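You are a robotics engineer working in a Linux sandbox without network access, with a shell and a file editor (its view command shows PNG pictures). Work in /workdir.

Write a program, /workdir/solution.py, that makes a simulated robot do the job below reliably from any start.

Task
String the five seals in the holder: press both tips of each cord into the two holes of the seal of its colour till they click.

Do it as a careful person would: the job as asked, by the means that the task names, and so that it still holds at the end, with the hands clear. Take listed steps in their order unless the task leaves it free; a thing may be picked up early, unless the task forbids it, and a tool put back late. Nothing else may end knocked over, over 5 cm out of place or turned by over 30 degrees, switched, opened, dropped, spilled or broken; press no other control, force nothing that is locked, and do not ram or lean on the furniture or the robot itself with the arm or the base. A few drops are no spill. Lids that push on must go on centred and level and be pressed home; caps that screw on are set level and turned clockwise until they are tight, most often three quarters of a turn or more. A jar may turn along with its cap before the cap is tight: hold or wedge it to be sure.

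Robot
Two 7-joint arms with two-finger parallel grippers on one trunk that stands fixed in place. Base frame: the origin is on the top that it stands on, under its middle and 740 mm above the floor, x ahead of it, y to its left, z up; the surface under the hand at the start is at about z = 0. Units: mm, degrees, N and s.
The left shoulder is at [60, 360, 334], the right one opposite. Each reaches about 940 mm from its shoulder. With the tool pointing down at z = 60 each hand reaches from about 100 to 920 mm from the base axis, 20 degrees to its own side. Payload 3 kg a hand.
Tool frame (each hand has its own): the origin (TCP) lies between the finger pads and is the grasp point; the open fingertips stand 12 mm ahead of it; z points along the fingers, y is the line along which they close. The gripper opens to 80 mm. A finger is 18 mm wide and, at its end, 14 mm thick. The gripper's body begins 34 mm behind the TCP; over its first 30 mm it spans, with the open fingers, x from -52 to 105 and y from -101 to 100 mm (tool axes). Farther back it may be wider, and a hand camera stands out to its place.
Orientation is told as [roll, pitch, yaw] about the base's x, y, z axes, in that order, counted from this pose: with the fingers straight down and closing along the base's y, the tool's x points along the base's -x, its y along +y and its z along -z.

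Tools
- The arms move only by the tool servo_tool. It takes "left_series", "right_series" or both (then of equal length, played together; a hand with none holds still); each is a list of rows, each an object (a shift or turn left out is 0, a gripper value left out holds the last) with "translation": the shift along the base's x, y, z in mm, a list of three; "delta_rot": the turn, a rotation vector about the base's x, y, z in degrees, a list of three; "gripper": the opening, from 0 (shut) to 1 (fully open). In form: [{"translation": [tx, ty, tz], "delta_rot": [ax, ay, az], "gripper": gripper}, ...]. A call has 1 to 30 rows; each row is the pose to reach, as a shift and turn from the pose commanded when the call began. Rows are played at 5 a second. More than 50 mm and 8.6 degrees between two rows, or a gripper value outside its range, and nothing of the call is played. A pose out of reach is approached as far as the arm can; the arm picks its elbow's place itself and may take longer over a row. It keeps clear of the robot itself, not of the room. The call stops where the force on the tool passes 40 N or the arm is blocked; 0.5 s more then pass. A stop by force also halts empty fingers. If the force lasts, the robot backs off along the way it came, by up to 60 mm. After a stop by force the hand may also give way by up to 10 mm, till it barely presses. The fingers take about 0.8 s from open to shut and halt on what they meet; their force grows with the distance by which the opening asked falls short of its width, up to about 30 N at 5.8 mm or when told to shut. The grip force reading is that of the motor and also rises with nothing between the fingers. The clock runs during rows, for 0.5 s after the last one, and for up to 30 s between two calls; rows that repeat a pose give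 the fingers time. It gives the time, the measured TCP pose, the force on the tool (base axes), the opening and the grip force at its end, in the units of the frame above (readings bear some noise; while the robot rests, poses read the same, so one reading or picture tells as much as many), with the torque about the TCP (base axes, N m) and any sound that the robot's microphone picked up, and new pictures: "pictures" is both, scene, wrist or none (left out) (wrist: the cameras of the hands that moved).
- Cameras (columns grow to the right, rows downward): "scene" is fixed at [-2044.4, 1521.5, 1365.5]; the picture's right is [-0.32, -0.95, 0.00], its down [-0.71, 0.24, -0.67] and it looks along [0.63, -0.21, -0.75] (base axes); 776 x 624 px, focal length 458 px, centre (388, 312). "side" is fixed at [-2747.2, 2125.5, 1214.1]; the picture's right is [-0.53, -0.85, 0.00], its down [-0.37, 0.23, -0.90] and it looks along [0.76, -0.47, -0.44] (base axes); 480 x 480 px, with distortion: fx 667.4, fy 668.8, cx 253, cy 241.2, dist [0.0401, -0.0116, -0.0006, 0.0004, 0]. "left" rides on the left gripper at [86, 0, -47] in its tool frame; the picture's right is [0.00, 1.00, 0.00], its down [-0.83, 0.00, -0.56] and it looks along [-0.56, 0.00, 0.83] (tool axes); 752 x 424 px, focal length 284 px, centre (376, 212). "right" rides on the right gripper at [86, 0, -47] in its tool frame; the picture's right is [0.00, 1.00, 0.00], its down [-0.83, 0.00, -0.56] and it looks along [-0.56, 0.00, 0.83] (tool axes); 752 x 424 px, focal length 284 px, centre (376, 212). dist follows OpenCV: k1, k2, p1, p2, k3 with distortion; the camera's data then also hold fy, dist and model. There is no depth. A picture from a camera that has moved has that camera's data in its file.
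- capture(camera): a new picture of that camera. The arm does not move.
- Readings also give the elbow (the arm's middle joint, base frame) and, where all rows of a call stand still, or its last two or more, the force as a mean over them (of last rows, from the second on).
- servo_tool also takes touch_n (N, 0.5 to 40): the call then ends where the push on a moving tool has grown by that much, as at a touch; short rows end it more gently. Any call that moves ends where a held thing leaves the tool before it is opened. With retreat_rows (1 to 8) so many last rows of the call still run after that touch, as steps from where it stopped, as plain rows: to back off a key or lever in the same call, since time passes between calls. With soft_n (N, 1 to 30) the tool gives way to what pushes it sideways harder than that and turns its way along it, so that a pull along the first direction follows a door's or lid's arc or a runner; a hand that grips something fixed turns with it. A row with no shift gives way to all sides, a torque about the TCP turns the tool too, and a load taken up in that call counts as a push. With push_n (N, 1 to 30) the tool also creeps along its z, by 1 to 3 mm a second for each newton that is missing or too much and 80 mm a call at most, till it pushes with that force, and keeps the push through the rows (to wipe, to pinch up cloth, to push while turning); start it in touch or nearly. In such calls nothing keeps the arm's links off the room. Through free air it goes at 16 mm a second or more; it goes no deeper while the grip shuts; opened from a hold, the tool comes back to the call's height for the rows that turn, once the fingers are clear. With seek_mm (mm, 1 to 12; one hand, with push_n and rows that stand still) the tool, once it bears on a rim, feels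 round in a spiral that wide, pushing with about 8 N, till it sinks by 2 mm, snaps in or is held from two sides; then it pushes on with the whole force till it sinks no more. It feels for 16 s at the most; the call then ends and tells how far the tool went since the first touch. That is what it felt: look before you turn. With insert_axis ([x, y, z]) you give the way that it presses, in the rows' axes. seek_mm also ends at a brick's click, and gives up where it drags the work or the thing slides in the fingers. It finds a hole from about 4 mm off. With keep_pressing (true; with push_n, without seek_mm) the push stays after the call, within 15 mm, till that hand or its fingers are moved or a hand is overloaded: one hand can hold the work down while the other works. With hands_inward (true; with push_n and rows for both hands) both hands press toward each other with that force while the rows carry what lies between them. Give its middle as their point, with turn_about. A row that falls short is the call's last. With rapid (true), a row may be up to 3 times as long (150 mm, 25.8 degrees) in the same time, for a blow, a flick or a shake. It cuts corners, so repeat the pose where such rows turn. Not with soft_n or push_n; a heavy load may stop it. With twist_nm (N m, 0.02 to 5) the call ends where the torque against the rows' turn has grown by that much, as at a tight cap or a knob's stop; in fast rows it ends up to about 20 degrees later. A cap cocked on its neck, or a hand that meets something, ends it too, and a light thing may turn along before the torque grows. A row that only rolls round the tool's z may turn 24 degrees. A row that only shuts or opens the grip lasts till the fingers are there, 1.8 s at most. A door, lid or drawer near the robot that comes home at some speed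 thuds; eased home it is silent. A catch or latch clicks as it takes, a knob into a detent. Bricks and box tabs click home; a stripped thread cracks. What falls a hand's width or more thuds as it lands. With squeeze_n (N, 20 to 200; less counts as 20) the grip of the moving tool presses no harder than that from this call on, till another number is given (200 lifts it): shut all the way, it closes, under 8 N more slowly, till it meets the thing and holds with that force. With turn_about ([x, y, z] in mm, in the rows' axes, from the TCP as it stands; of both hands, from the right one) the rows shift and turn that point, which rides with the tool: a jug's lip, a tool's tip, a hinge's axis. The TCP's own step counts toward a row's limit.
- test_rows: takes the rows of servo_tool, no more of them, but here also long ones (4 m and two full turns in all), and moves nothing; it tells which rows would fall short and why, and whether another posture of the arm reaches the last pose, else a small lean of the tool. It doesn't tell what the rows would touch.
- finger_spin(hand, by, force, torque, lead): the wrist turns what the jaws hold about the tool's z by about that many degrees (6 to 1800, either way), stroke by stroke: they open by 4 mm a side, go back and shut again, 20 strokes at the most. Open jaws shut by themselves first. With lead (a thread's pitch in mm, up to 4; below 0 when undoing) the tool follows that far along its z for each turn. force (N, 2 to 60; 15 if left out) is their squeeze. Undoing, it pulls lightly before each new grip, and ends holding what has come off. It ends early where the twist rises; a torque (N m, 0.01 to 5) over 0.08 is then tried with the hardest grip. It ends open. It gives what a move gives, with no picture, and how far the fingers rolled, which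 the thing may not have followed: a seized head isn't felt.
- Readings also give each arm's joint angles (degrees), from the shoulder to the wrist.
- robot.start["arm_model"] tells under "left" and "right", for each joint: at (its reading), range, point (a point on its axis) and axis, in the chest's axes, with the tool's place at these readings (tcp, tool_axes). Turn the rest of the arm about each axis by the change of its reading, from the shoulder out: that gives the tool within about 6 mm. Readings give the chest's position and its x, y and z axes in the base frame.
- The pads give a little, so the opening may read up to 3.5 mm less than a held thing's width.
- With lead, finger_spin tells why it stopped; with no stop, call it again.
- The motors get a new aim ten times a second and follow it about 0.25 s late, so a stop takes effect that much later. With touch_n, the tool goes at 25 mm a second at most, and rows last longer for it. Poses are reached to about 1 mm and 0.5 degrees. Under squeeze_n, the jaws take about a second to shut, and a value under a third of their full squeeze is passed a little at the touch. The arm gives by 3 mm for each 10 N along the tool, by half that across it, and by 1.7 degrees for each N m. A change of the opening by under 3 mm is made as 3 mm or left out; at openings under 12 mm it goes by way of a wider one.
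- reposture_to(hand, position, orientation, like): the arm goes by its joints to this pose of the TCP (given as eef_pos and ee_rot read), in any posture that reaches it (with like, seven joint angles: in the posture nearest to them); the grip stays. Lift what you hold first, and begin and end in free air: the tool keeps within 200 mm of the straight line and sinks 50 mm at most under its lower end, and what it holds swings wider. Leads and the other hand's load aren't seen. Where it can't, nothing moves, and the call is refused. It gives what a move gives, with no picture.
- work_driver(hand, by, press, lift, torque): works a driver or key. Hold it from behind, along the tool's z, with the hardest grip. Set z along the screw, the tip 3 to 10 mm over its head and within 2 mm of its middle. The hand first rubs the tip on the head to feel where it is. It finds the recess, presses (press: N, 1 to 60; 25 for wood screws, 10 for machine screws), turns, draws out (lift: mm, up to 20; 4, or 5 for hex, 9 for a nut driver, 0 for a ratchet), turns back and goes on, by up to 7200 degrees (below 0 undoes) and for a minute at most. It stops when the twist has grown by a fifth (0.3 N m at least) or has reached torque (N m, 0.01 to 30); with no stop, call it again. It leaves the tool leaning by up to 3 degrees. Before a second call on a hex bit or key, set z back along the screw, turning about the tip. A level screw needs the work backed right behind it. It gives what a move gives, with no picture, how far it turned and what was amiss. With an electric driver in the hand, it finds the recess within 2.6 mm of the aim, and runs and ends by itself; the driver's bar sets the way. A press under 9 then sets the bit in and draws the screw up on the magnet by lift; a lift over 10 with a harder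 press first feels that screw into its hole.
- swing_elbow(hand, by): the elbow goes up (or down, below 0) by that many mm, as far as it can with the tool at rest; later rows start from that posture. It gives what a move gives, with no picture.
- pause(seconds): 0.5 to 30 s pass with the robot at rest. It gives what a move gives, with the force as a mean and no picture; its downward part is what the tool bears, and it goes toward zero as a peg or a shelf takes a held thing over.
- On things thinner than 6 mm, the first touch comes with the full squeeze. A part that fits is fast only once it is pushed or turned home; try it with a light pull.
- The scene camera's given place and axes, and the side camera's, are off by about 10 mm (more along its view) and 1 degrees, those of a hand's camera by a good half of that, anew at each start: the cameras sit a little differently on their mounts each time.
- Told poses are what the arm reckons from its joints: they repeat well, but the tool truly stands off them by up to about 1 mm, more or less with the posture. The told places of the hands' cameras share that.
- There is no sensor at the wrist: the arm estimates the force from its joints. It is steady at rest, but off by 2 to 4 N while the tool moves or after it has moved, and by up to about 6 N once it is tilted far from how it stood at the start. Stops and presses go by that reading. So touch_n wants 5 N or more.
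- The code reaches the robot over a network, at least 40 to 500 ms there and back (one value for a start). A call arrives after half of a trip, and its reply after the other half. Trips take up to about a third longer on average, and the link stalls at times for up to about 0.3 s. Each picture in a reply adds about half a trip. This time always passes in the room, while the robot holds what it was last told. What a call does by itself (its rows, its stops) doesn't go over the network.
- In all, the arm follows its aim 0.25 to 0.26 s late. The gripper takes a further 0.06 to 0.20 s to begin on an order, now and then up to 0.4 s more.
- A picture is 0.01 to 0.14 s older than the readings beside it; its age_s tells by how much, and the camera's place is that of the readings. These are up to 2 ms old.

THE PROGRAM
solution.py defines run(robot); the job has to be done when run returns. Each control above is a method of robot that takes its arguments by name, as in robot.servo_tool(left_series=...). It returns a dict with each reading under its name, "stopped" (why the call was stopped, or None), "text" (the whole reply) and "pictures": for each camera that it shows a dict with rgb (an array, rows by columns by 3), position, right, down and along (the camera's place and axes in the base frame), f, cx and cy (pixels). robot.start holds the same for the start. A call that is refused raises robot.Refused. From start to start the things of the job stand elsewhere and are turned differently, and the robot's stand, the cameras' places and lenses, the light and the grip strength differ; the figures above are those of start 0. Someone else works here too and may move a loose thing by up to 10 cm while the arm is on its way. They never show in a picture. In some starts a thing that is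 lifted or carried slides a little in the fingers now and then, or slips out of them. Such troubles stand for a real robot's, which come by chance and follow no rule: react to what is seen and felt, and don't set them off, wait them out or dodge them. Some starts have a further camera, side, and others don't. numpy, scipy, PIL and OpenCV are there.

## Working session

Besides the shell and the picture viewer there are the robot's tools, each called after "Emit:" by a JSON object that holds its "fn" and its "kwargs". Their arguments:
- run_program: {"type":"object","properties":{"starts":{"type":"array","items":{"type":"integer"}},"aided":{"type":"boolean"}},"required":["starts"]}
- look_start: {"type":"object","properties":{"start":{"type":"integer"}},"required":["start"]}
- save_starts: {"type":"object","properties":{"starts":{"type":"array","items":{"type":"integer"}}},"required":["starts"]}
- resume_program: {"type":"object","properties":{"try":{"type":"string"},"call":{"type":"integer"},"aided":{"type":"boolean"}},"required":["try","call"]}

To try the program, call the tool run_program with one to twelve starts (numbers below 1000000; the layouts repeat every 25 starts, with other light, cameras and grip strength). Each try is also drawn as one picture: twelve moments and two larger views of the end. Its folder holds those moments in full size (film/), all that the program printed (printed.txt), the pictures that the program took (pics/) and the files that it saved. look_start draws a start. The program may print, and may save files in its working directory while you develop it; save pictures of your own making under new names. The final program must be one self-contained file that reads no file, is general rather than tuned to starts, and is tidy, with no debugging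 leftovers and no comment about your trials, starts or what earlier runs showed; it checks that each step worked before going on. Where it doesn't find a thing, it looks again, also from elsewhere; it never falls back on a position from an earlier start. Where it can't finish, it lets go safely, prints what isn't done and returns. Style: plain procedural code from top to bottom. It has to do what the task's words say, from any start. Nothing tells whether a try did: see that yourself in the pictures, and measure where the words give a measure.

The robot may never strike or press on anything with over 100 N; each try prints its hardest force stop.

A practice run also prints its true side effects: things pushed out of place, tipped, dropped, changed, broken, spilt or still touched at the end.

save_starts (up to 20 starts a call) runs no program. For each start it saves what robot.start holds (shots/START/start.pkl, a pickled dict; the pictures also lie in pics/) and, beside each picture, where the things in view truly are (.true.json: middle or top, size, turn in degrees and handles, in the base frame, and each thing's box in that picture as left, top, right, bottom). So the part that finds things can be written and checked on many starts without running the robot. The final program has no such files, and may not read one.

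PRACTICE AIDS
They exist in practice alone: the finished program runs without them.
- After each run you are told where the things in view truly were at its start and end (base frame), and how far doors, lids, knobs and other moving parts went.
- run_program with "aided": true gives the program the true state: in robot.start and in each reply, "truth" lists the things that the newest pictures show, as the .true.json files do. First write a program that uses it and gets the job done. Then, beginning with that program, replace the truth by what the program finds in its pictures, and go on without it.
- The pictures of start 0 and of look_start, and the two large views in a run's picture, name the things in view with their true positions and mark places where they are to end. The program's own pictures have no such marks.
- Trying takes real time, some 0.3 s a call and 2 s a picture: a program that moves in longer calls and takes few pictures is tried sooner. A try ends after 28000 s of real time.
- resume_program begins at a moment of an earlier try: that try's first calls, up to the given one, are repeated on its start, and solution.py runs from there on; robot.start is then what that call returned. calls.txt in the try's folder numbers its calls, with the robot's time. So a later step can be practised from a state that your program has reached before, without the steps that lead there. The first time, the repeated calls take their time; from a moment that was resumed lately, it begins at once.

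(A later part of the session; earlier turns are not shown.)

```bash
cd /workdir && sed -n 1,560p solution.py
```

```text
"""Strings five loop seals: both tips of each cord go into the seal of its colour.

A tip lies on the bench but goes in upright.  So it is taken with the hand leaning
one way and pressed home with the hand leaning the other way.  A tip that cannot be
taken like that is first laid down where it can.  Units are mm, degrees and N.
"""
from contextlib import suppress
from itertools import combinations, islice, product
from types import SimpleNamespace

import cv2
import numpy as np
from scipy.optimize import least_squares
from scipy.spatial.transform import Rotation

HANDS = ('right', 'left')
SIDE = {'left': 1, 'right': -1}
OTHER = {'left': 'right', 'right': 'left'}
COLOURS = ('red', 'gold', 'blue', 'green', 'white')
UP = np.array([0.0, 0.0, 1.0])

# The arms.
LIMITS = np.array([[-164, 164], [-99, 99], [-164, 164], [38, 174], [-164, 164], [-33, 179], [-209, 119]], float)
UPPER_ARM, FOREARM, ELBOW_OFFSET, WRIST_OFFSET, WRIST_TO_TCP = 316.0, 384.0, 82.5, 88.0, 207.0
FINGERS_DOWN = np.diag([-1.0, 1.0, -1.0])
CAMERA_PLACE, CAMERA_GAZE = np.array([86.0, 0.0, -47.0]), np.array([-0.45, 0.0, 0.89])
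CAMERA_AXES = np.array([[0.0, -0.8269, -0.5623], [1.0, 0.0, 0.0], [0.0, -0.5623, 0.8269]])
MOUNT_SPREAD = np.array([5, 5, 5, 0.7, 0.7, 0.7, 0.4])
FINGER_OUTLINE = [[(10, -1, 13.5), (10, 15, 13.5), (10, -1, -7), (10, 16, -7)],
                  [(12, 6, -4), (12, 17, -4), (13, 12, -40), (13, 36, -40), (13, 31, -18)]]
PARKED = np.array([40.0, -8.0, -58.0, 138.0, 0.0, 45.0, -20.0])
READY = np.array([55.0, -10.0, 0.0, 135.0, 0.0, 55.0, -45.0])

# The things of the job.  Places along a tip count from its middle toward the pin.
BARREL_RADIUS, PIN_RADIUS, CORD_RADIUS = 4.0, 1.8, 1.2
TIP_TAIL, TIP_TAPER, TIP_SHOULDER, TIP_END = -14.5, -8.5, 5.5, 14.5
TINTS = {'red': (0.69, 0.15, 0.16), 'gold': (0.53, 0.37, 0.10), 'blue': (0.16, 0.26, 0.58),
         'green': (0.17, 0.57, 0.26), 'white': (0.35, 0.33, 0.32)}
BARREL_PROFILE = [(TIP_TAIL, 1.8), (TIP_TAPER, BARREL_RADIUS), (TIP_SHOULDER, BARREL_RADIUS)]
PIN_PROFILE = [(TIP_SHOULDER, PIN_RADIUS), (11.5, PIN_RADIUS), (TIP_END, 0.7)]
# A lying tip's pattern: places along and across it, each with a weight for its colour and one for brass.
TIP_MARKS = ([(t, s, 1 / 15, 0) for t in (-9, -6, -3, 0, 3) for s in (-2.5, 0, 2.5)]
             + [(t, k * s, -0.1, 0) for t, s in ((-17, 6), (-12, 6.5), (-6, 7.5), (1, 7.5), (8.5, 4.5), (13, 4.5))
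                for k in (1, -1)]
             + [(t, 0, 0, 0.7 / 3) for t in (8, 10, 12)] + [(-15, 0, 0.15, 0)]
             + [(t, s, 0, -0.15) for t, s in ((18, 0), (20, 0), (17, 3.5), (17, -3.5), (10, 5), (10, -5))])
CORD_LENGTH, PIN_DEPTH = 235.0, 9.0
SEAL_TOP, SEAL_HALF, SEAL_ROUNDING, SEAL_PITCH, HOLE_OFFSET = 54.0, np.array([5.5, 18.0]), 3.0, 80.0, 10.5
HOLDER_HALF, HOLDER_TO_WALL = (23.0, 200.0, 15.0), 700.0
CHART_WIDTH, CHART_HEIGHT, CHART_LEAN = 300.0, 205.0, 30.0
MAP_MIDDLE, MAP_HALF = np.array([220.0, 0.0]), np.array([260.0, 380.0])

# How the work is done.
NARROW, WIDE = 15.0, 40.0
PRESS_GRIP = SimpleNamespace(lean=45, flip=0, skew=0, at=-7.3, opening=NARROW, bare=False)
CARRY_GRIPS = [SimpleNamespace(lean=lean, flip=flip, skew=skew, at=-2.0, opening=NARROW + 0.2 * abs(skew), bare=False)
               for lean in (0, 20, 40, -15, -30) for flip in (0, 180) for skew in (0, 25, -25, 45, -45)]
CORD_GRIPS = [SimpleNamespace(lean=lean, flip=flip, skew=skew, at=0.0, opening=NARROW + 0.3 * abs(skew), bare=True)
              for lean in (0, 25, -25) for flip in (0, 180) for skew in (0, 30, -30, 55, -55)]
PICK_LIFT, PRESS_LIFT = 45.0 * UP, 62.0 * UP
SLACK_SPAN, LOOP_REACH = 170.0, 100.0
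OFF_BENCH, OFF_TANGLE = CORD_LENGTH + 35, CORD_LENGTH + 120
ROUTE_SHARES, FREE_HEIGHT, CARRY_HEIGHT = (0, 0.2, 0.8, 1), 125.0, 95.0
PROBES = (0, -1.8, 1.8, -3.6, 3.6)
TIP_FIT, PROUD_LEAD, PLAIN_CROSSING = 0.42, 0.04, 0.25
MOST_STEPS, MOST_SETBACKS = 70, 9
CALIBRATION_VIEWS = [(180, 34, 350, 0), (100, 20, 210, -30), (-170, 0, 220, 60), (-90, 42, 210, -30),
                     (-130, 25, 260, 0), (135, 25, 260, 0), (180, 20, 300, 0)]
ROUND_VIEWS = [(turn, lean) for lean in (0, 27, 50) for turn in (35, -35, 100, -100, 160, -160, 0, 68, -68, 130, -130)]
SURVEY_VIEWS = [(-70, 0, 180, 34, 340), (30, 0, 180, 40, 330), (-100, -130, -150, 30, 240), (-100, 130, 150, 30, 240)]


class Setback(Exception):
    """A step did not work out; the caller looks again and tries anew."""


# ---------------------------------------------------------------- geometry

def unit(v):
    v = np.asarray(v, float)
    return v / np.maximum(np.linalg.norm(v, axis=-1, keepdims=True), 1e-9)


def rot(vector):
    return Rotation.from_rotvec(np.radians(vector)).as_matrix()


def rotvec(matrix):
    return np.degrees(Rotation.from_matrix(matrix).as_rotvec())


def heading(azimuth):
    a = np.radians(azimuth)
    return np.stack([np.cos(a), np.sin(a), 0 * a], -1)


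def azimuth_of(v):
    return np.degrees(np.arctan2(v[1], v[0]))


def leaning(azimuth, lean):
    """Tool axes with the camera on the side of azimuth and the fingers leaning toward it."""
    return rot([0, 0, azimuth + 180.0]) @ rot([0, lean, 0]) @ FINGERS_DOWN


# ---------------------------------------------------------------- kinematics

def shoulder(hand):
    return np.array([60.0, 360.0 * SIDE[hand], 334.0])


def turned(axes, about, angle):
    """A stack of frames, each turned about one of its own axes (radians)."""
    i, j = (about + 1) % 3, (about + 2) % 3
    c, s = np.cos(angle)[:, None], np.sin(angle)[:, None]
    out = axes.copy()
    out[:, :, i] = c * axes[:, :, i] + s * axes[:, :, j]
    out[:, :, j] = c * axes[:, :, j] - s * axes[:, :, i]
    return out


def link_frames(hand, q):
    """Origin and axes of the seven links for a stack of postures; the last is the tool."""
    a = np.radians(np.atleast_2d(q))
    mirror = -SIDE[hand]
    top = np.tile(shoulder(hand), (len(a), 1))
    r1 = turned(np.tile(np.eye(3), (len(a), 1, 1)), 2, mirror * a[:, 0])
    r2 = turned(r1, 1, a[:, 1])
    r3 = turned(r2, 2, mirror * a[:, 2])
    elbow = top + r3 @ [ELBOW_OFFSET, 0, UPPER_ARM]
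    r4 = turned(r3, 1, a[:, 3])
    wrist = elbow + r4 @ [-ELBOW_OFFSET, 0, FOREARM]
    r5 = turned(r4, 2, mirror * a[:, 4])
    r6 = turned(r5, 1, a[:, 5])
    tcp = wrist + r6 @ [-WRIST_OFFSET, 0, WRIST_TO_TCP]
    r7 = turned(r6, 2, mirror * a[:, 6])
    return [(top, r1), (top, r2), (elbow, r3), (elbow, r4), (wrist, r5), (wrist, r6), (tcp, r7)]


def tool_pose(hand, q):
    place, axes = link_frames(hand, q)[-1]
    return place[0], axes[0]


def tool_places(hand, q):
    return link_frames(hand, q)[-1][0]


def joint_room(q):
    return np.minimum(q - LIMITS[:, 0], LIMITS[:, 1] - q)


def postures(hand, place, axes, step=3.0):
    """The elbow-up postures that reach a tool pose, in closed form for a range of last joint angles."""
    mirror = -SIDE[hand]
    q7 = np.radians(np.arange(LIMITS[6, 0] + 4, LIMITS[6, 1] - 4, step))
    r6 = turned(np.tile(axes, (len(q7), 1, 1)), 2, -mirror * q7)
    span = place - r6 @ [-WRIST_OFFSET, 0, WRIST_TO_TCP] - shoulder(hand)
    a, b = np.hypot(UPPER_ARM, ELBOW_OFFSET), np.hypot(FOREARM, ELBOW_OFFSET)
    span6 = np.einsum('nij,ni->nj', r6, span)
    with np.errstate(invalid='ignore', divide='ignore'):
        q4 = (np.arccos(((span ** 2).sum(1) - a * a - b * b) / (2 * a * b))
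              + np.arctan2(ELBOW_OFFSET, UPPER_ARM) + np.arctan2(ELBOW_OFFSET, FOREARM))
        along = ELBOW_OFFSET * np.sin(q4) + UPPER_ARM * np.cos(q4) + FOREARM
        spread = np.arccos(along / np.hypot(span6[:, 0], span6[:, 2]))
    found = []
    for wrist_way in (1, -1):
        q6 = (np.arctan2(-span6[:, 0], span6[:, 2]) + wrist_way * spread + 1.5) % (2 * np.pi) - 1.5
        r5 = turned(r6, 1, -q6)
        span5 = np.einsum('nij,ni->nj', r5, span)
        q5 = np.arctan2(span5[:, 1], -span5[:, 0])
        r3 = turned(turned(r5, 2, -q5), 1, -q4)
        for s in (1, -1):
            q1 = np.arctan2(s * r3[:, 1, 2], s * r3[:, 0, 2])
            q2 = s * np.arccos(np.clip(r3[:, 2, 2], -1, 1))
            q3 = np.arctan2(s * r3[:, 2, 1], -s * r3[:, 2, 0])
            found.append(np.degrees(np.stack([mirror * q1, q2, mirror * q3, q4, mirror * q5, q6, q7], 1)))
    q = np.concatenate(found)
    return q[(joint_room(q) >= 4).all(1) & (np.abs(q[:, 2]) < 95) & (q[:, 0] > -45) & (np.abs(q[:, 1]) < 75)]


def shifted(hand, q, shift, turn=np.zeros(3)):
    """The postures that a stack of postures ends in when the tool is shifted and turned."""
    start, facing = link_frames(hand, q)[-1]
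    for share in (0.25, 0.5, 0.75, 1, 1):
        frames = link_frames(hand, q)
        place, axes = frames[-1]
        spins = np.stack([a[:, :, 1] if k % 2 else -SIDE[hand] * a[:, :, 2] for k, (_, a) in enumerate(frames)], 1)
        levers = place[:, None] - np.stack([frames[k][0] for k in (0, 0, 0, 3, 4, 4, 6)], 1)
        effect = np.dstack([np.cross(spins, levers), 200 * spins])
        error = np.hstack([start + share * shift - place,
                           100 * np.cross(axes, rot(share * turn) @ facing, axis=1).sum(2)])
        pull = np.linalg.solve(effect.transpose(0, 2, 1) @ effect + 25 * np.eye(6), error[..., None])
        q = q + np.degrees(effect @ pull)[..., 0]
    return q


# ---------------------------------------------------------------- clearances

def body_frames(hand, q):
    """The links' frames to hang an arm's shape on: the left arm is the mirror image of the right one."""
    return [(place, axes * [1, -SIDE[hand], 1]) for place, axes in link_frames(hand, q)]


def arm_balls(opening):
    """Balls (link, x, y, z, radius) that cover an arm, its hand, its camera and its fingers."""
    finger = opening / 2 + 7
    balls = [(1, 0, 80, 0, 60), (1, 0, 30, 70, 60), (1, 0, 0, 160, 60),
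             (2, -82, 0, -85, 60), (2, 0, 55, 0, 58), (3, 0, -55, 0, 58), (3, 0, 0, 0, 58), (3, -82, 0, 75, 60),
             (4, 0, 0, -235, 62), (4, 0, 45, -180, 52), (4, 0, 80, -130, 38), (4, 0, 90, -90, 36),
             (4, 0, 95, -50, 38), (4, 0, 45, 0, 52), (4, 0, 82, 0, 52),
             (5, 0, 0, 0, 52), (5, -45, 0, -5, 50), (5, -85, 0, 10, 50), (5, -86, 0, -38, 50), (5, -88, 0, 60, 48),
             (6, 0, -50, -132, 28), (6, 18, -62, -122, 22), (6, -18, -62, -122, 22), (6, 0, 65, -118, 12),
             (6, 0, 93, -112, 14), (6, 0, 0, -95, 33), (6, 26, 0, -120, 22), (6, -26, 0, -120, 22),
             (6, 91, 0, -59, 22), (6, 65, 0, -78, 12), (6, 45, 0, -85, 12)]
    balls += [(6, 0, y, z, 22) for y in (-83, -55, -28, 0, 28, 55, 83) for z in (-85, -52)]
    balls += [(6, -41, y, z, 15) for y in (-8, 8) for z in (-56, -76)]
    balls += [(6, 0, s * (finger + y), z, r) for s in (1, -1) for y, z, r in ((0, 2, 12), (8, -20, 14))]
    return np.array(balls, float)


def box(centre, half, axes=np.eye(3), skin=0.0):
    return np.asarray(centre, float), np.asarray(axes, float), np.asarray(half, float), skin


def rod(a, b, radius):
    """A capsule, told as a box without width that has a rounded skin."""
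    a, b = np.asarray(a, float), np.asarray(b, float)
    z = unit(b - a)
    x = unit(np.cross(z, [0.31, 0.77, 0.55]))
    return (a + b) / 2, np.stack([x, np.cross(z, x), z], 1), np.array([0, 0, np.linalg.norm(b - a) / 2]), radius


def distance_to(solids, points):
    """Signed distance from each point to the nearest of some solids."""
    flat = np.ascontiguousarray(points.reshape(-1, 3).T, np.float32)
    nearest = np.full(flat.shape[1], 1e4, np.float32)
    for centre, axes, half, skin in solids:
        d = np.abs(np.float32(axes.T) @ flat - np.float32(centre @ axes)[:, None]) - np.float32(half)[:, None]
        out = np.maximum(d, 0)
        gap = np.sqrt((out * out).sum(0)) + np.minimum(d.max(0), 0) - np.float32(skin)
        np.minimum(nearest, gap, out=nearest)
    return nearest.reshape(points.shape[:-1]).astype(float)


def base_solids(hand, spare=0):
    x, y, z = shoulder(hand)
    return [rod([x, y, 0], [x, y, 70], 102), rod([x, y, 0], [x, y, z], 62 + spare), box([x - 70, y, 60], [85, 98, 60])]


def mast_solids():
    return [rod([0, 0, 100], [-160, 0, 900], 30), rod([0, 0, -10], [0, 0, 20], 54), box([-14, 0, 96], [86, 25, 6])]


def bench_solids():
    """The bench top, the wall behind it, and the room left for the stores at the back of the bench."""
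    return [box([300, 0, -100], [2000, 2000, 100]), box([740, 0, 500], [100, 2000, 1000]),
            box([545, 600, 0], [105, 230, 110]), box([545, -600, 0], [100, 240, 175])]


def end_wall_solids(holder_y):
    """The wall at the bench's right end; the robot's stand shifts along the bench, the holder does not."""
    return [box([300, holder_y - HOLDER_TO_WALL - 300, 500], [2000, 300, 1000])]


def chart_solids(foot, azimuth, half_width):
    """A board that leans back from the middle of its lower edge, and the stand behind it."""
    flat = rot([0, 0, azimuth])
    board = flat @ rot([0, CHART_LEAN, 0])
    return [box(foot + board @ [8, 0, CHART_HEIGHT / 2], [10, half_width, CHART_HEIGHT / 2 + 2], board),
            box(foot + flat @ [125, 0, 90], [25, half_width, 90], flat)]


def idle_arm_solids(hand, q):
    frames = [(place[0], axes[0]) for place, axes in body_frames(hand, q)]
    parts = [(0, (0, -80, 0), (0, 80, 0), 60), (0, (0, 0, -120), (0, -70, -20), 60), (1, (0, 60, 30), (0, 0, 230), 66),
             (2, (0, -60, 0), (0, 60, 0), 66), (3, (0, 0, 0), (-82, 0, 90), 70), (4, (0, 0, -260), (0, 70, 0), 74),
             (5, (0, 0, 0), (-88, 0, -20), 68), (6, (0, 0, -220), (0, 0, -40), 60),
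             (6, (0, -70, -80), (0, 70, -80), 62), (6, (0, 0, -80), (91, 0, -59), 30)]
    return [rod(frames[k][0] + frames[k][1] @ a, frames[k][0] + frames[k][1] @ b, r) for k, a, b, r in parts]


def job_solids(job):
    """The holder, the seals, the chart and the tips that stand in the seals."""
    standing = [holes[k] for colour, holes in job.holes.items() for k in job.filled[colour]]
    return sum(job.things.values(), []) + [rod(hole, hole + 17 * UP, BARREL_RADIUS + 0.5) for hole in standing]


def fast_colours(job, but):
    """The cords, but for one, that have a tip in their seal.  A finger that hooks one would tear it out."""
    return [colour for colour in job.holes if job.filled[colour] and colour != but]


def loop_solids(job, but):
    """The room in which the fast cords, but for one, may hang."""
    return [box(job.holes[colour].mean(0) - 4 * UP, [38, 38, 0], skin=57) for colour in fast_colours(job, but)]


def surroundings(job, hand, other_posture=PARKED):
    """All that one arm has to keep clear of, apart from itself."""
    other = OTHER[hand]
    return (bench_solids() + mast_solids() + base_solids(other, 40) + idle_arm_solids(other, other_posture)
            + job_solids(job))


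def clearances(hand, q, solids, opening):
    """For a stack of postures, how far each ball of the arm is from the solids and from the arm's own links."""
    balls = arm_balls(opening)
    frames = body_frames(hand, q)
    link, radius = balls[:, 0].astype(int), balls[:, 4]
    centres = np.concatenate([frames[k][0][:, None] + balls[link == k, 1:4] @ frames[k][1].transpose(0, 2, 1)
                              for k in range(1, 7)], 1)
    gap = distance_to(solids, centres)
    gap[:, link >= 4] = np.minimum(gap[:, link >= 4], distance_to(base_solids(hand), centres[:, link >= 4]))
    own = [(0, link >= 4, SHOULDER_SOLIDS), (4, (link == 6) & (balls[:, 3] > -100), FOREARM_SOLIDS)]
    for k, chosen, parts in own:
        local = (centres[:, chosen] - frames[k][0][:, None]) @ frames[k][1]
        gap[:, chosen] = np.minimum(gap[:, chosen], distance_to(parts, local))
    return gap - radius


SHOULDER_SOLIDS = [rod((0, -80, 0), (0, 80, 0), 60), rod((0, 0, -120), (0, -70, -20), 60)]
FOREARM_SOLIDS = [rod((0, 0, 0), (0, 80, 0), 48), rod((0, 85, 0), (0, 70, -200), 36)]


# ---------------------------------------------------------------- planning a way

def loop_gaps(hand, q, loops):
    places = tool_places(hand, q)
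    return np.reshape([distance_to([loop], places) for loop in loops], (-1, len(q))).T


def shortfalls(way, q, slack):
    """By how much each posture of a stack misses each demand of a way; slack widens the demands."""
    gap = clearances(way.hand, q, way.solids, way.opening)
    return np.hstack([way.gap + slack * way.more_gap - gap, 3 * (way.room + 3 * slack - joint_room(q)),
                      0.6 * (way.loop_gap + 10 * slack - loop_gaps(way.hand, q, way.loops))])


def is_clear(way, a, b, grace=0):
    q = np.linspace(a, b, int(np.abs(b - a).max() / 1.5) + 2)
    return shortfalls(way, q, 0).max() <= grace


def relaxed(way, q):
    """Bends a chain of postures toward its route and away from whatever is too near, and keeps it short."""
    n = len(q) - 2
    chain = np.kron(2.3 * np.eye(n) - np.eye(n, k=1) - np.eye(n, k=-1), np.eye(7))
    nudges = np.vstack([np.zeros(7), 0.3 * np.eye(7)])
    stations = (np.arange(4 * n + 4) + 0.5) / 4
    blend = np.maximum(1 - np.abs(stations[:, None] - np.arange(n + 2)), 0)
    slack = np.minimum(np.minimum(stations, stations[::-1]), 1)[:, None]
    aims = np.stack([np.interp(stations / (n + 1), ROUTE_SHARES, column) for column in way.route.T], 1)
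    for count in range(45):
        faults = np.maximum(shortfalls(way, blend @ q, slack), 0).sum(1)
        worst = 4 * np.arange(n + 1) + (faults.reshape(-1, 4) + [0, 1, 0, 0]).argmax(1)
        trials = ((blend[worst] @ q)[:, None] + nudges).reshape(-1, 7)
        miss = shortfalls(way, trials, np.repeat(slack[worst], 8, 0)).reshape(n + 1, 8, -1)
        stray = tool_places(way.hand, trials).reshape(n + 1, 8, 3) - aims[worst, None]
        tautness = 0.3 if way.carrying else np.where(stray[:, :1] * UP < 0, 0.2, 0.01)
        miss = np.dstack([miss * (miss[:, :1] > 0), tautness * stray])
        slope = (miss[:, 1:] - miss[:, :1]) / 0.3
        share = blend[worst, 1:-1]
        stiffness = np.einsum('sa,sb,sij->aibj', share, share, slope @ slope.transpose(0, 2, 1), optimize=True)
        pull = 2 * q[1:-1] - q[:-2] - q[2:] + 0.5 * share.T @ np.einsum('sik,sk->si', slope, miss[:, 0])
        step = -np.linalg.solve(chain + 0.5 * stiffness.reshape(7 * n, 7 * n), pull.ravel()).reshape(n, 7)
        q[1:-1] += step * min(0.7 if count < 25 else 0.3, 8 / (np.abs(step).max() + 1e-9))
        if np.abs(step).max() < 0.5:
            break
    return q


def is_one_move(way, q):
    """Whether the arm may go from the first of some postures to the last by its joints in one call."""
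    place = tool_places(way.hand, np.linspace(q[0], q[-1], len(q)))
    stray = place - tool_places(way.hand, q)
    bulge = np.linalg.norm(place - np.linspace(place[0], place[-1], len(q)), axis=1).max()
    dip = min(place[0, 2], place[-1, 2]) - place[:, 2].min()
    stride, leeway = (80, 20) if way.carrying else (120, 150)
    return (np.abs(q[-1] - q[0]).max() <= stride and np.linalg.norm(stray, axis=1).max() < leeway
            and stray[:, 2].min() > -25 and bulge < 110 and dip < 30 and is_clear(way, q[0], q[-1]))


def fewest_moves(way, q):
    stops, i = [], 0
    while i < len(q) - 1:
        i = next((j for j in range(len(q) - 1, i, -1) if is_one_move(way, q[i:j + 1])), None)
        if i is None:
            return None
        stops.append(q[i])
    return stops


def new_way(job, hand, start, goal, corners):
    """The demands on a way between two postures.

    A tip is carried by way of two corners; an empty hand stays over the cords."""
    ends, opening = np.array([start, goal]), job.now[hand + '_opening']
    solids = surroundings(job, hand, joints(job, OTHER[hand]))
    gap = clearances(hand, ends, solids, opening).min(0)
    loops = loop_solids(job, job.held and job.held.colour)
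    a, b = tool_places(hand, ends)
    route = a + np.outer(ROUTE_SHARES, b - a)
    route[1:3] = np.maximum(route[1:3], [-np.inf, -np.inf, FREE_HEIGHT]) if corners is None else corners
    return SimpleNamespace(hand=hand, solids=solids, opening=opening, route=route, carrying=corners is not None,
                           gap=np.minimum(gap - 2, 14.0), more_gap=np.clip(gap - 10, 5, 14),
                           loops=loops, loop_gap=np.minimum(loop_gaps(hand, ends, loops).min(0) - 4, 12 + opening / 2),
                           room=np.minimum(joint_room(ends).min(0) - 0.1, 3.0))


def plan_way(way, start, goal, dice, detour):
    """The postures to stop at from start to goal, by the shortest way that is clear or by a detour, or None."""
    middle = (start + goal) / 2
    least = int(np.linalg.norm(np.diff(way.route, axis=0), axis=1).sum() / 50)
    for attempt in range(detour, detour + 7):
        via = np.append(READY[:6], middle[6]) + (attempt > 1) * dice.normal(0, 22, 7) if attempt else middle
        legs = [np.linspace(a, b, max(int(np.abs(b - a).max() / 11) + 4, least))
                for a, b in ((start, via), (via, goal))]
        failed = attempt - detour
        lenient = SimpleNamespace(**dict(vars(way), gap=np.minimum(way.gap, way.gap * max(1 - 0.2 * failed, 0.5)),
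                                         loop_gap=way.loop_gap - 8 * failed))
        stops = fewest_moves(lenient, relaxed(way, np.vstack([legs[0], legs[1][1:]])))
        if stops:
            return stops
    return None


# ---------------------------------------------------------------- moving

def note(job, reply):
    job.now.update(reply)
    heard = str(reply.get('heard'))
    job.clicked |= 'snap' in heard or 'click' in heard
    job.popped |= 'pop' in heard
    return reply


def joints(job, hand):
    return np.array(job.now[hand + '_joint angles'], float)


def pose(job, hand):
    turn = Rotation.from_euler('xyz', job.now[hand + '_ee_rot'], degrees=True).as_matrix()
    return np.array(job.now[hand + '_eef_pos'], float), turn @ FINGERS_DOWN


def play(job, hand, rows, **options):
    try:
        return note(job, job.robot.servo_tool(**{hand + '_series': rows}, **options))
    except job.robot.Refused as refusal:
        raise Setback('a move was refused') from refusal


def glide(job, hand, place, axes=None, stride=12.0, **options):
    """Moves the tool in a straight line, by stride mm a row."""
    here, facing = pose(job, hand)
    shift, turn = place - here, np.zeros(3) if axes is None else rotvec(axes @ facing.T)
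    n = int(np.clip(np.ceil(max(np.linalg.norm(shift) / stride, np.linalg.norm(turn) / 6)), 1, 30))
    rows = [{'translation': (shift * k / n).tolist(), 'delta_rot': (turn * k / n).tolist()} for k in range(1, n + 1)]
    return play(job, hand, rows, **options)


def glide_freely(job, hand, place, axes=None, stride=12.0):
    reply = glide(job, hand, place, axes, stride)
    if reply['stopped'] or np.linalg.norm(pose(job, hand)[0] - place) > 4:
        raise Setback('the hand fell short of its aim')


def can_glide(job, hand, place, axes):
    """Whether the arm, apart from its fingers, stays clear on a straight way to a tool pose."""
    here, facing = pose(job, hand)
    shift, turn = place - here, rotvec(axes @ facing.T)
    q = np.vstack([shifted(hand, joints(job, hand)[None], share * shift, share * turn) for share in (0.35, 0.7, 1)])
    return joint_room(q).min() > 3 and clearances(hand, q, surroundings(job, hand), NARROW)[:, :-4].min() > 4


def set_fingers(job, hand, opening):
    return play(job, hand, [{'gripper': opening / 80}])


def swing_to(job, hand, q):
    """Moves an arm by its joints; tells whether it took the order."""
    place, axes = tool_pose(hand, q)
    angles = Rotation.from_matrix(axes @ FINGERS_DOWN).as_euler('xyz', degrees=True)
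    try:
        reply = note(job, job.robot.reposture_to(hand=hand, position=place.tolist(), orientation=angles.tolist(),
                                                 like=q.tolist()))
    except job.robot.Refused:
        return False
    if reply['stopped']:
        raise Setback('the arm was stopped on its way')
    return True


def travel(job, hand, goal, corners=None):
    """Takes an arm to a posture through free air, and plans anew where it strays from the way or refuses it."""
    stops, refusals = [], 0
    while refusals < 8:
        q = joints(job, hand)
        way = new_way(job, hand, q, goal, corners)
        if not stops or not is_clear(way, q, stops[0], 3):
            stops = plan_way(way, q, goal, job.dice, int(refusals) // 2)
            refusals += 0.25
        if not stops:
            break
        if swing_to(job, hand, stops[0]):
            stops.pop(0)
            if not stops:
                return
        elif np.abs(goal - q).max() < 15 and can_glide(job, hand, *tool_pose(hand, goal)):
            return glide_freely(job, hand, *tool_pose(hand, goal))
        else:
            refusals += 1
            if not swing_to(job, hand, (q + stops[0]) / 2):
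                stops, refusals = [], refusals + 1
    job.barred[hand].append(goal)
    raise Setback('the arm finds no way to its next posture')


def best_posture(hand, place, axes, solids, opening, near, least_gap=15.0):
    """A posture for a tool pose that has room to move and lies near another one, or None."""
    q = postures(hand, place, axes)
    if not len(q):
        return None
    gap = clearances(hand, q, solids, opening).min(1)
    merit = np.minimum(gap, 30) + np.minimum(joint_room(q).min(1), 15) - 0.15 * np.linalg.norm(q - near, axis=1)
    best = np.argmax(merit - 1000 * (gap < least_gap))
    return q[best] if gap[best] >= least_gap else None


def view_pose(target, azimuth, lean, distance):
    """The tool pose whose camera sees a target in the middle of the part of its picture that the fingers leave."""
    axes = leaning(azimuth, lean)
    return np.asarray(target, float) - axes @ (CAMERA_PLACE + distance * CAMERA_GAZE), axes


def reach(job, hand, place, axes, opening, lift, least_gap=4.0):
    """How an arm best hovers at lift from a tool pose so that it can glide there, or None."""
    solids = surroundings(job, hand)
    high = postures(hand, place + lift, axes)
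    if not len(high):
        return None
    low = shifted(hand, high, -lift)
    gap = np.minimum(clearances(hand, high, solids, opening) - 3, clearances(hand, low, solids, opening))[:, :-4]
    room = np.minimum(joint_room(high), joint_room(low)).min(1)
    merit = (np.minimum(gap.min(1), 15) + 0.5 * np.minimum(gap[:, :15].min(1), 40) + np.minimum(room, 15)
             - 0.04 * np.linalg.norm((high - READY)[:, :6], axis=1) - 0.6 * np.clip(25 - high[:, 5], 0, 30)
             - 6 * (np.abs(high[:, 5]) < 9) - 0.2 * np.maximum(10 - high[:, 0], 0) - 0.7 * np.maximum(70 - low[:, 3], 0)
             - 1000 * ((gap.min(1) < least_gap) | (room < 4)))
    for barred in job.barred[hand]:
        merit -= 30 * (np.abs(high - barred).max(1) < 18)
    best = merit.argmax()
    if merit[best] < -500:
        return None
    return SimpleNamespace(hand=hand, place=place, axes=axes, opening=opening, lift=lift,
                           hover=high[best], merit=merit[best])


# ---------------------------------------------------------------- pictures
```

Emit:
{"fn": "run_program", "kwargs": {"starts": [325,326,327,328,329,330,331,332,333,334,335,336]}}

```text
start 325: the program ran to its end; ended at 1522 s after 916 calls; force stops 0; side effects: none; picture: runs/035_start325/film.png
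truly, at the start (base frame, mm): red cord middle [119.0, -59.0, 2.0]; red cord tip middle [189.0, -42.0, 4.0], turned -92.0 degrees; red cord tip middle [187.0, -81.0, 4.0], turned -92.0 degrees; gold cord middle [60.0, 148.0, 2.0]; gold cord tip middle [129.0, 165.0, 4.0], turned -92.0 degrees; gold cord tip middle [128.0, 126.0, 4.0], turned -92.0 degrees; blue cord middle [66.0, -152.0, 2.0]; blue cord tip middle [123.0, -110.0, 4.0], turned -70.0 degrees; blue cord tip middle [137.0, -146.0, 4.0], turned -70.0 degrees; green cord middle [134.0, 118.0, 2.0]; green cord tip middle [206.0, 138.0, 4.0], turned -104.0 degrees; green cord tip middle [196.0, 101.0, 4.0], turned -106.0 degrees; white cord middle [138.0, 62.0, 2.0]; white cord tip middle [209.0, 67.0, 4.0], turned -102.0 degrees; white cord tip middle [201.0, 29.0, 4.0], turned -102.0 degrees; seal chart middle [434.0, -86.0, 89.0], turned -72.0 degrees
truly, at the end (base frame, mm): red cord middle [236.0, 204.0, 64.0]; red cord tip middle [271.0, 201.0, 60.0], turned -125.0 degrees; red cord tip middle [271.0, 180.0, 61.0], turned 154.0 degrees; gold cord middle [237.0, 117.0, 58.0]; gold cord tip middle [271.0, 100.0, 60.0], turned -58.0 degrees; gold cord tip middle [271.0, 121.0, 60.0], turned 26.0 degrees; blue cord middle [252.0, 0.0, 66.0]; blue cord tip middle [271.0, 19.0, 61.0], turned 108.0 degrees; blue cord tip middle [271.0, 40.0, 60.0], turned 63.0 degrees; green cord middle [260.0, -16.0, 67.0]; green cord tip middle [271.0, -61.0, 60.0], turned -70.0 degrees; green cord tip middle [271.0, -40.0, 60.0], turned 107.0 degrees; white cord middle [251.0, -101.0, 62.0]; white cord tip middle [271.0, -141.0, 60.0], turned -64.0 degrees; white cord tip middle [271.0, -120.0, 60.0], turned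 -106.0 degrees; green cord cone middle [556.0, -470.0, 84.0], turned -90.0 degrees
All five seals are strung.

start 326: the program ran to its end; ended at 1392 s after 1077 calls; force stops 0; side effects: none; picture: runs/035_start326/film.png
truly, at the start (base frame, mm): seal chart middle [487.0, 49.0, 89.0], turned -66.0 degrees; green cord cone middle [556.0, -570.0, 84.0], turned -90.0 degrees; white cord cone middle [506.0, -690.0, 84.0], turned -90.0 degrees
truly, at the end (base frame, mm): red cord middle [294.0, 63.0, 69.0]; red cord tip middle [271.0, 100.0, 60.0], turned 169.0 degrees; red cord tip middle [271.0, 80.0, 60.0], turned 169.0 degrees; gold cord middle [264.0, -27.0, 68.0]; gold cord tip middle [271.0, -1.0, 60.0], turned -74.0 degrees; gold cord tip middle [271.0, 20.0, 60.0], turned -25.0 degrees; blue cord middle [235.0, -80.0, 61.0]; blue cord tip middle [271.0, -59.0, 60.0], turned -72.0 degrees; blue cord tip middle [271.0, -80.0, 60.0], turned -116.0 degrees; green cord middle [250.0, -165.0, 50.0]; green cord tip middle [271.0, -139.0, 60.0], turned -73.0 degrees; green cord tip middle [271.0, -160.0, 60.0], turned 153.0 degrees; white cord middle [255.0, -195.0, 71.0]; white cord tip middle [271.0, -241.0, 60.0], turned -62.0 degrees; white cord tip middle [271.0, -220.0, 60.0], turned -145.0 degrees; green cord cone middle [556.0, -570.0, 84.0], turned -90.0 degrees
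All five seals are strung.

start 327: the program ran to its end; ended at 1482 s after 1026 calls; force stops 0; side effects: none; picture: runs/035_start327/film.png
truly, at the start (base frame, mm): green cord cone middle [556.0, -570.0, 84.0], turned -90.0 degrees; white cord cone middle [506.0, -690.0, 84.0], turned -90.0 degrees; seal chart middle [453.0, 5.0, 89.0], turned -67.0 degrees
truly, at the end (base frame, mm): red cord middle [270.0, 119.0, 55.0]; red cord tip middle [271.0, 101.0, 60.0], turned -19.0 degrees; red cord tip middle [271.0, 80.0, 60.0], turned -152.0 degrees; gold cord middle [237.0, 14.0, 63.0]; gold cord tip middle [271.0, -1.0, 60.0], turned -154.0 degrees; gold cord tip middle [271.0, 20.0, 60.0], turned -109.0 degrees; blue cord middle [278.0, -35.0, 59.0]; blue cord tip middle [272.0, -59.0, 60.0], turned -23.0 degrees; blue cord tip middle [271.0, -80.0, 60.0], turned 17.0 degrees; green cord middle [265.0, -149.0, 56.0]; green cord tip middle [271.0, -161.0, 61.0], turned -28.0 degrees; green cord tip middle [271.0, -139.0, 60.0], turned -30.0 degrees; white cord middle [243.0, -226.0, 52.0]; white cord tip middle [271.0, -241.0, 60.0], turned -145.0 degrees; white cord tip middle [271.0, -220.0, 59.0], turned 162.0 degrees; green cord cone middle [556.0, -570.0, 84.0], turned -90.0 degrees
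Trying again: a white tip is not home.
All five seals are strung.

start 328: the program ran to its end; ended at 1296 s after 977 calls; force stops 0; side effects: none; picture: runs/035_start328/film.png
truly, at the start (base frame, mm): red cord middle [132.0, -40.0, 2.0]; gold cord middle [47.0, 220.0, 2.0]; blue cord middle [70.0, -163.0, 2.0]; green cord middle [151.0, 143.0, 2.0]; white cord middle [95.0, 63.0, 2.0]; box of seals middle [516.0, 600.0, 50.0], turned -85.0 degrees; seal chart middle [443.0, 132.0, 89.0], turned -84.0 degrees; white seal middle [271.0, -130.0, 31.0], turned -90.0 degrees; green seal middle [271.0, -50.0, 31.0], turned -90.0 degrees; green cord cone middle [556.0, -470.0, 84.0], turned -90.0 degrees; blue seal middle [271.0, 30.0, 31.0], turned -90.0 degrees; red seal middle [271.0, 190.0, 31.0], turned -90.0 degrees
truly, at the end (base frame, mm): red cord middle [235.0, 190.0, 67.0]; red cord tip middle [271.0, 180.0, 60.0], turned 79.0 degrees; red cord tip middle [271.0, 201.0, 60.0], turned -11.0 degrees; gold cord middle [236.0, 101.0, 67.0]; gold cord tip middle [271.0, 120.0, 60.0], turned 32.0 degrees; blue cord middle [242.0, 46.0, 55.0]; blue cord tip middle [271.0, 40.0, 60.0], turned -63.0 degrees; green cord middle [303.0, -51.0, 57.0]; green cord tip middle [271.0, -39.0, 60.0], turned 9.0 degrees; green cord tip middle [271.0, -61.0, 60.0], turned -27.0 degrees; white cord middle [260.0, -97.0, 65.0]; white cord tip middle [271.0, -140.0, 60.0], turned 153.0 degrees; white cord tip middle [271.0, -119.0, 60.0], turned 18.0 degrees; green cord cone middle [556.0, -470.0, 84.0], turned -90.0 degrees; white cord cone middle [506.0, -590.0, 84.0], turned -90.0 degrees; box of seals middle [516.0, 600.0, 50.0],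 turned -85.0 degrees
All five seals are strung.

start 329: the program ran to its end; ended at 1275 s after 923 calls; force stops 0; side effects: none; picture: runs/035_start329/film.png
truly, at the start (base frame, mm): green cord cone middle [556.0, -520.0, 84.0], turned -90.0 degrees; seal chart middle [532.0, 30.0, 89.0], turned -95.0 degrees; white cord cone middle [506.0, -640.0, 84.0], turned -90.0 degrees; box of seals middle [516.0, 550.0, 50.0], turned -85.0 degrees
truly, at the end (base frame, mm): red cord middle [240.0, 127.0, 63.0]; red cord tip middle [271.0, 151.0, 60.0], turned 62.0 degrees; red cord tip middle [271.0, 130.0, 60.0], turned -28.0 degrees; gold cord middle [238.0, 71.0, 60.0]; gold cord tip middle [271.0, 70.0, 60.0], turned -65.0 degrees; gold cord tip middle [271.0, 49.0, 60.0], turned -153.0 degrees; blue cord middle [277.0, -48.0, 74.0]; blue cord tip middle [271.0, -10.0, 60.0], turned 146.0 degrees; blue cord tip middle [271.0, -31.0, 60.0], turned -170.0 degrees; green cord middle [259.0, -66.0, 59.0]; green cord tip middle [271.0, -110.0, 60.0], turned 16.0 degrees; green cord tip middle [271.0, -89.0, 60.0], turned 152.0 degrees; white cord middle [289.0, -150.0, 56.0]; white cord tip middle [271.0, -190.0, 60.0], turned -161.0 degrees; white cord tip middle [271.0, -169.0, 60.0], turned 108.0 degrees; green cord cone middle [556.0, -520.0, 84.0], turned -90.0 degrees
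All five seals are strung.

start 330: the program ran to its end; ended at 1353 s after 996 calls; force stops 0; side effects: none; picture: runs/035_start330/film.png
truly, at the start (base frame, mm): seal chart middle [463.0, 23.0, 89.0], turned -117.0 degrees; box of seals middle [516.0, 600.0, 50.0], turned -85.0 degrees; white seal middle [271.0, -130.0, 31.0], turned -90.0 degrees; green seal middle [271.0, -50.0, 31.0], turned -90.0 degrees; gold seal middle [271.0, 110.0, 31.0], turned -90.0 degrees; blue seal middle [271.0, 30.0, 31.0], turned -90.0 degrees
truly, at the end (base frame, mm): red cord middle [251.0, 214.0, 67.0]; red cord tip middle [271.0, 201.0, 60.0], turned -153.0 degrees; red cord tip middle [271.0, 180.0, 60.0], turned -64.0 degrees; gold cord middle [241.0, 128.0, 55.0]; blue cord middle [243.0, 47.0, 60.0]; blue cord tip middle [271.0, 40.0, 60.0], turned -28.0 degrees; blue cord tip middle [271.0, 19.0, 60.0], turned -28.0 degrees; green cord middle [267.0, -13.0, 66.0]; green cord tip middle [271.0, -60.0, 60.0], turned -172.0 degrees; green cord tip middle [271.0, -39.0, 60.0], turned -155.0 degrees; white cord middle [236.0, -127.0, 64.0]; white cord tip middle [271.0, -141.0, 60.0], turned -71.0 degrees; white cord tip middle [271.0, -120.0, 60.0], turned -161.0 degrees; green cord cone middle [556.0, -470.0, 84.0], turned -90.0 degrees; white cord cone middle [506.0, -590.0, 84.0], turned -90.0 degrees; box of seals middle [516.0, 600.0, 50.0], turned -85.0 degrees
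Trying again: the fingers missed the white tip.
All five seals are strung.

start 331: the program ran to its end; ended at 1287 s after 967 calls; force stops 0; side effects: none; picture: runs/035_start331/film.png
truly, at the start (base frame, mm): red cord middle [105.0, -157.0, 2.0]; seal chart middle [442.0, 71.0, 89.0], turned -98.0 degrees; green cord cone middle [556.0, -520.0, 84.0], turned -90.0 degrees; white cord cone middle [506.0, -640.0, 84.0], turned -90.0 degrees; gold seal middle [271.0, 60.0, 31.0], turned -90.0 degrees; blue seal middle [271.0, -20.0, 31.0], turned -90.0 degrees
truly, at the end (base frame, mm): red cord middle [239.0, 142.0, 56.0]; red cord tip middle [271.0, 130.0, 60.0], turned -118.0 degrees; red cord tip middle [271.0, 151.0, 60.0], turned 18.0 degrees; gold cord middle [294.0, 67.0, 59.0]; gold cord tip middle [271.0, 49.0, 60.0], turned -168.0 degrees; green cord middle [254.0, -89.0, 58.0]; green cord tip middle [271.0, -90.0, 60.0], turned -102.0 degrees; green cord tip middle [271.0, -111.0, 60.0], turned -12.0 degrees; white cord middle [279.0, -148.0, 67.0]; white cord tip middle [271.0, -191.0, 60.0], turned 154.0 degrees; white cord tip middle [271.0, -170.0, 60.0], turned 133.0 degrees; green cord cone middle [556.0, -520.0, 84.0], turned -90.0 degrees; box of seals middle [516.0, 550.0, 50.0], turned -85.0 degrees; white cord cone middle [506.0, -640.0, 84.0], turned -90.0 degrees
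All five seals are strung.

start 332: the program ran to its end; ended at 1464 s after 1029 calls; force stops 0; side effects: none; picture: runs/035_start332/film.png
truly, at the start (base frame, mm): blue cord middle [47.0, -195.0, 2.0]; seal chart middle [406.0, 22.0, 89.0], turned -83.0 degrees; green cord cone middle [556.0, -570.0, 84.0], turned -90.0 degrees; blue seal middle [271.0, -70.0, 31.0], turned -90.0 degrees; white seal middle [271.0, -230.0, 31.0], turned -90.0 degrees; gold seal middle [271.0, 10.0, 31.0], turned -90.0 degrees; green seal middle [271.0, -150.0, 31.0], turned -90.0 degrees; white cord cone middle [506.0, -690.0, 84.0], turned -90.0 degrees; red seal middle [271.0, 90.0, 31.0], turned -90.0 degrees
truly, at the end (base frame, mm): red cord middle [245.0, 83.0, 63.0]; red cord tip middle [271.0, 101.0, 60.0], turned 123.0 degrees; red cord tip middle [271.0, 80.0, 60.0], turned -26.0 degrees; gold cord middle [243.0, 18.0, 56.0]; gold cord tip middle [271.0, 21.0, 60.0], turned 108.0 degrees; gold cord tip middle [271.0, 0.0, 60.0], turned -27.0 degrees; blue cord middle [261.0, -34.0, 63.0]; blue cord tip middle [271.0, -60.0, 60.0], turned 100.0 degrees; blue cord tip middle [271.0, -81.0, 60.0], turned 155.0 degrees; green cord middle [267.0, -113.0, 67.0]; green cord tip middle [271.0, -161.0, 60.0], turned -101.0 degrees; green cord tip middle [271.0, -140.0, 60.0], turned -154.0 degrees; white cord middle [295.0, -207.0, 68.0]; white cord tip middle [271.0, -220.0, 60.0], turned 35.0 degrees; white cord tip middle [271.0, -241.0, 60.0], turned 162.0 degrees; green cord cone middle [556.0, -570.0, 84.0], turned -90.0 degrees
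Trying again: the arm finds no way to its next posture.
All five seals are strung.

start 333: the program ran to its end; ended at 1453 s after 933 calls; force stops 0; side effects: none; picture: runs/035_start333/film.png
truly, at the start (base frame, mm): box of seals middle [516.0, 600.0, 50.0], turned -85.0 degrees; seal chart middle [408.0, 84.0, 89.0], turned -93.0 degrees; red seal middle [271.0, 190.0, 31.0], turned -90.0 degrees; green seal middle [271.0, -50.0, 31.0], turned -90.0 degrees; white seal middle [271.0, -130.0, 31.0], turned -90.0 degrees
truly, at the end (base frame, mm): red cord middle [254.0, 221.0, 60.0]; red cord tip middle [271.0, 201.0, 60.0], turned -109.0 degrees; red cord tip middle [271.0, 180.0, 60.0], turned 160.0 degrees; gold cord middle [307.0, 114.0, 65.0]; gold cord tip middle [271.0, 121.0, 60.0], turned -155.0 degrees; gold cord tip middle [271.0, 100.0, 60.0], turned 114.0 degrees; blue cord middle [238.0, 32.0, 63.0]; blue cord tip middle [271.0, 20.0, 61.0], turned -20.0 degrees; blue cord tip middle [271.0, 41.0, 60.0], turned 168.0 degrees; green cord middle [249.0, -47.0, 51.0]; green cord tip middle [271.0, -40.0, 60.0], turned 100.0 degrees; green cord tip middle [271.0, -61.0, 60.0], turned -167.0 degrees; white cord middle [246.0, -104.0, 64.0]; white cord tip middle [271.0, -141.0, 60.0], turned -64.0 degrees; white cord tip middle [271.0, -120.0, 60.0], turned 153.0 degrees; green cord cone middle [556.0, -470.0, 84.0], turned -90.0 degrees
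Trying again: the arm finds no way to its next posture.
All five seals are strung.

start 334: the program ran to its end; ended at 1299 s after 932 calls; force stops 0; side effects: none; picture: runs/035_start334/film.png
truly, at the start (base frame, mm): seal chart middle [489.0, -19.0, 89.0], turned -86.0 degrees; white seal middle [271.0, -130.0, 31.0], turned -90.0 degrees; green seal middle [271.0, -50.0, 31.0], turned -90.0 degrees; box of seals middle [516.0, 600.0, 50.0], turned -85.0 degrees; blue seal middle [271.0, 30.0, 31.0], turned -90.0 degrees; gold seal middle [271.0, 110.0, 31.0], turned -90.0 degrees; red seal middle [271.0, 190.0, 31.0], turned -90.0 degrees; green cord cone middle [556.0, -470.0, 84.0], turned -90.0 degrees
truly, at the end (base frame, mm): red cord middle [245.0, 210.0, 66.0]; red cord tip middle [271.0, 201.0, 60.0], turned -168.0 degrees; red cord tip middle [271.0, 180.0, 60.0], turned 16.0 degrees; gold cord middle [240.0, 124.0, 66.0]; gold cord tip middle [271.0, 100.0, 60.0], turned 17.0 degrees; blue cord middle [238.0, 43.0, 57.0]; blue cord tip middle [271.0, 41.0, 60.0], turned -164.0 degrees; green cord middle [253.0, -43.0, 53.0]; green cord tip middle [271.0, -60.0, 60.0], turned -72.0 degrees; green cord tip middle [271.0, -39.0, 60.0], turned -169.0 degrees; white cord middle [250.0, -107.0, 57.0]; white cord tip middle [271.0, -120.0, 60.0], turned 16.0 degrees; white cord tip middle [271.0, -141.0, 60.0], turned -117.0 degrees; green cord cone middle [556.0, -470.0, 84.0], turned -90.0 degrees; white cord cone middle [506.0, -590.0, 84.0], turned -90.0 degrees; box of seals middle [516.0, 600.0, 50.0], turned -85.0 degrees
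All five seals are strung.

start 335: the program ran to its end; ended at 1717 s after 1022 calls; force stops 1, the hardest at 40 N; side effects: none; picture: runs/035_start335/film.png
truly, at the start (base frame, mm): seal chart middle [459.0, -83.0, 89.0], turned -66.0 degrees; box of seals middle [516.0, 600.0, 50.0], turned -85.0 degrees; green cord cone middle [556.0, -470.0, 84.0], turned -90.0 degrees
truly, at the end (base frame, mm): red cord middle [235.0, 182.0, 61.0]; red cord tip middle [271.0, 200.0, 60.0], turned -34.0 degrees; red cord tip middle [271.0, 179.0, 60.0], turned -27.0 degrees; gold cord middle [243.0, 96.0, 57.0]; gold cord tip middle [271.0, 99.0, 60.0], turned -102.0 degrees; gold cord tip middle [271.0, 120.0, 60.0], turned 19.0 degrees; green cord middle [245.0, -62.0, 61.0]; green cord tip middle [271.0, -40.0, 60.0], turned 124.0 degrees; green cord tip middle [271.0, -61.0, 60.0], turned -57.0 degrees; white cord middle [281.0, -94.0, 65.0]; white cord tip middle [271.0, -141.0, 60.0], turned -152.0 degrees; white cord tip middle [271.0, -120.0, 60.0], turned -153.0 degrees; green cord cone middle [556.0, -470.0, 84.0], turned -90.0 degrees; white cord cone middle [506.0, -590.0, 84.0], turned -90.0 degrees; box of seals middle [516.0, 600.0, 50.0], turned -85.0 degrees
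All five seals are strung.

start 336: the program ran to its end; ended at 1491 s after 1151 calls; force stops 0; side effects: none; picture: runs/035_start336/film.png
truly, at the start (base frame, mm): red cord middle [108.0, -34.0, 2.0]; red cord tip middle [179.0, -41.0, 4.0], turned -112.0 degrees; red cord tip middle [165.0, -77.0, 4.0], turned -112.0 degrees; gold cord middle [66.0, 203.0, 2.0]; gold cord tip middle [135.0, 221.0, 4.0], turned -91.0 degrees; gold cord tip middle [134.0, 182.0, 4.0], turned -91.0 degrees; blue cord middle [57.0, -138.0, 2.0]; blue cord tip middle [127.0, -127.0, 4.0], turned -96.0 degrees; blue cord tip middle [123.0, -165.0, 4.0], turned -96.0 degrees; green cord middle [80.0, 124.0, 2.0]; green cord tip middle [151.0, 122.0, 4.0], turned -107.0 degrees; green cord tip middle [140.0, 85.0, 4.0], turned -107.0 degrees; white cord middle [106.0, 53.0, 2.0]; white cord tip middle [177.0, 42.0, 4.0], turned -114.0 degrees; white cord tip middle [161.0, 7.0, 4.0], turned -114.0 degrees; box of seals middle [516.0, 600.0, 50.0], turned -85.0 degrees
truly, at the end (base frame, mm): red cord middle [250.0, 217.0, 66.0]; red cord tip middle [271.0, 179.0, 60.0], turned -168.0 degrees; red cord tip middle [271.0, 200.0, 60.0], turned 86.0 degrees; gold cord middle [240.0, 130.0, 65.0]; gold cord tip middle [271.0, 120.0, 60.0], turned -116.0 degrees; gold cord tip middle [271.0, 100.0, 60.0], turned -72.0 degrees; blue cord middle [237.0, 37.0, 58.0]; blue cord tip middle [271.0, 41.0, 60.0], turned -152.0 degrees; blue cord tip middle [271.0, 20.0, 60.0], turned 118.0 degrees; green cord middle [252.0, -77.0, 62.0]; green cord tip middle [271.0, -39.0, 60.0], turned -64.0 degrees; green cord tip middle [272.0, -60.0, 60.0], turned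 -55.0 degrees; white cord middle [253.0, -106.0, 54.0]; white cord tip middle [271.0, -140.0, 61.0], turned 18.0 degrees; white cord tip middle [271.0, -119.0, 60.0], turned -163.0 degrees; green cord cone middle [556.0, -470.0, 84.0], turned -90.0 degrees
Trying again: the arm finds no way to its next posture.
All five seals are strung.
```

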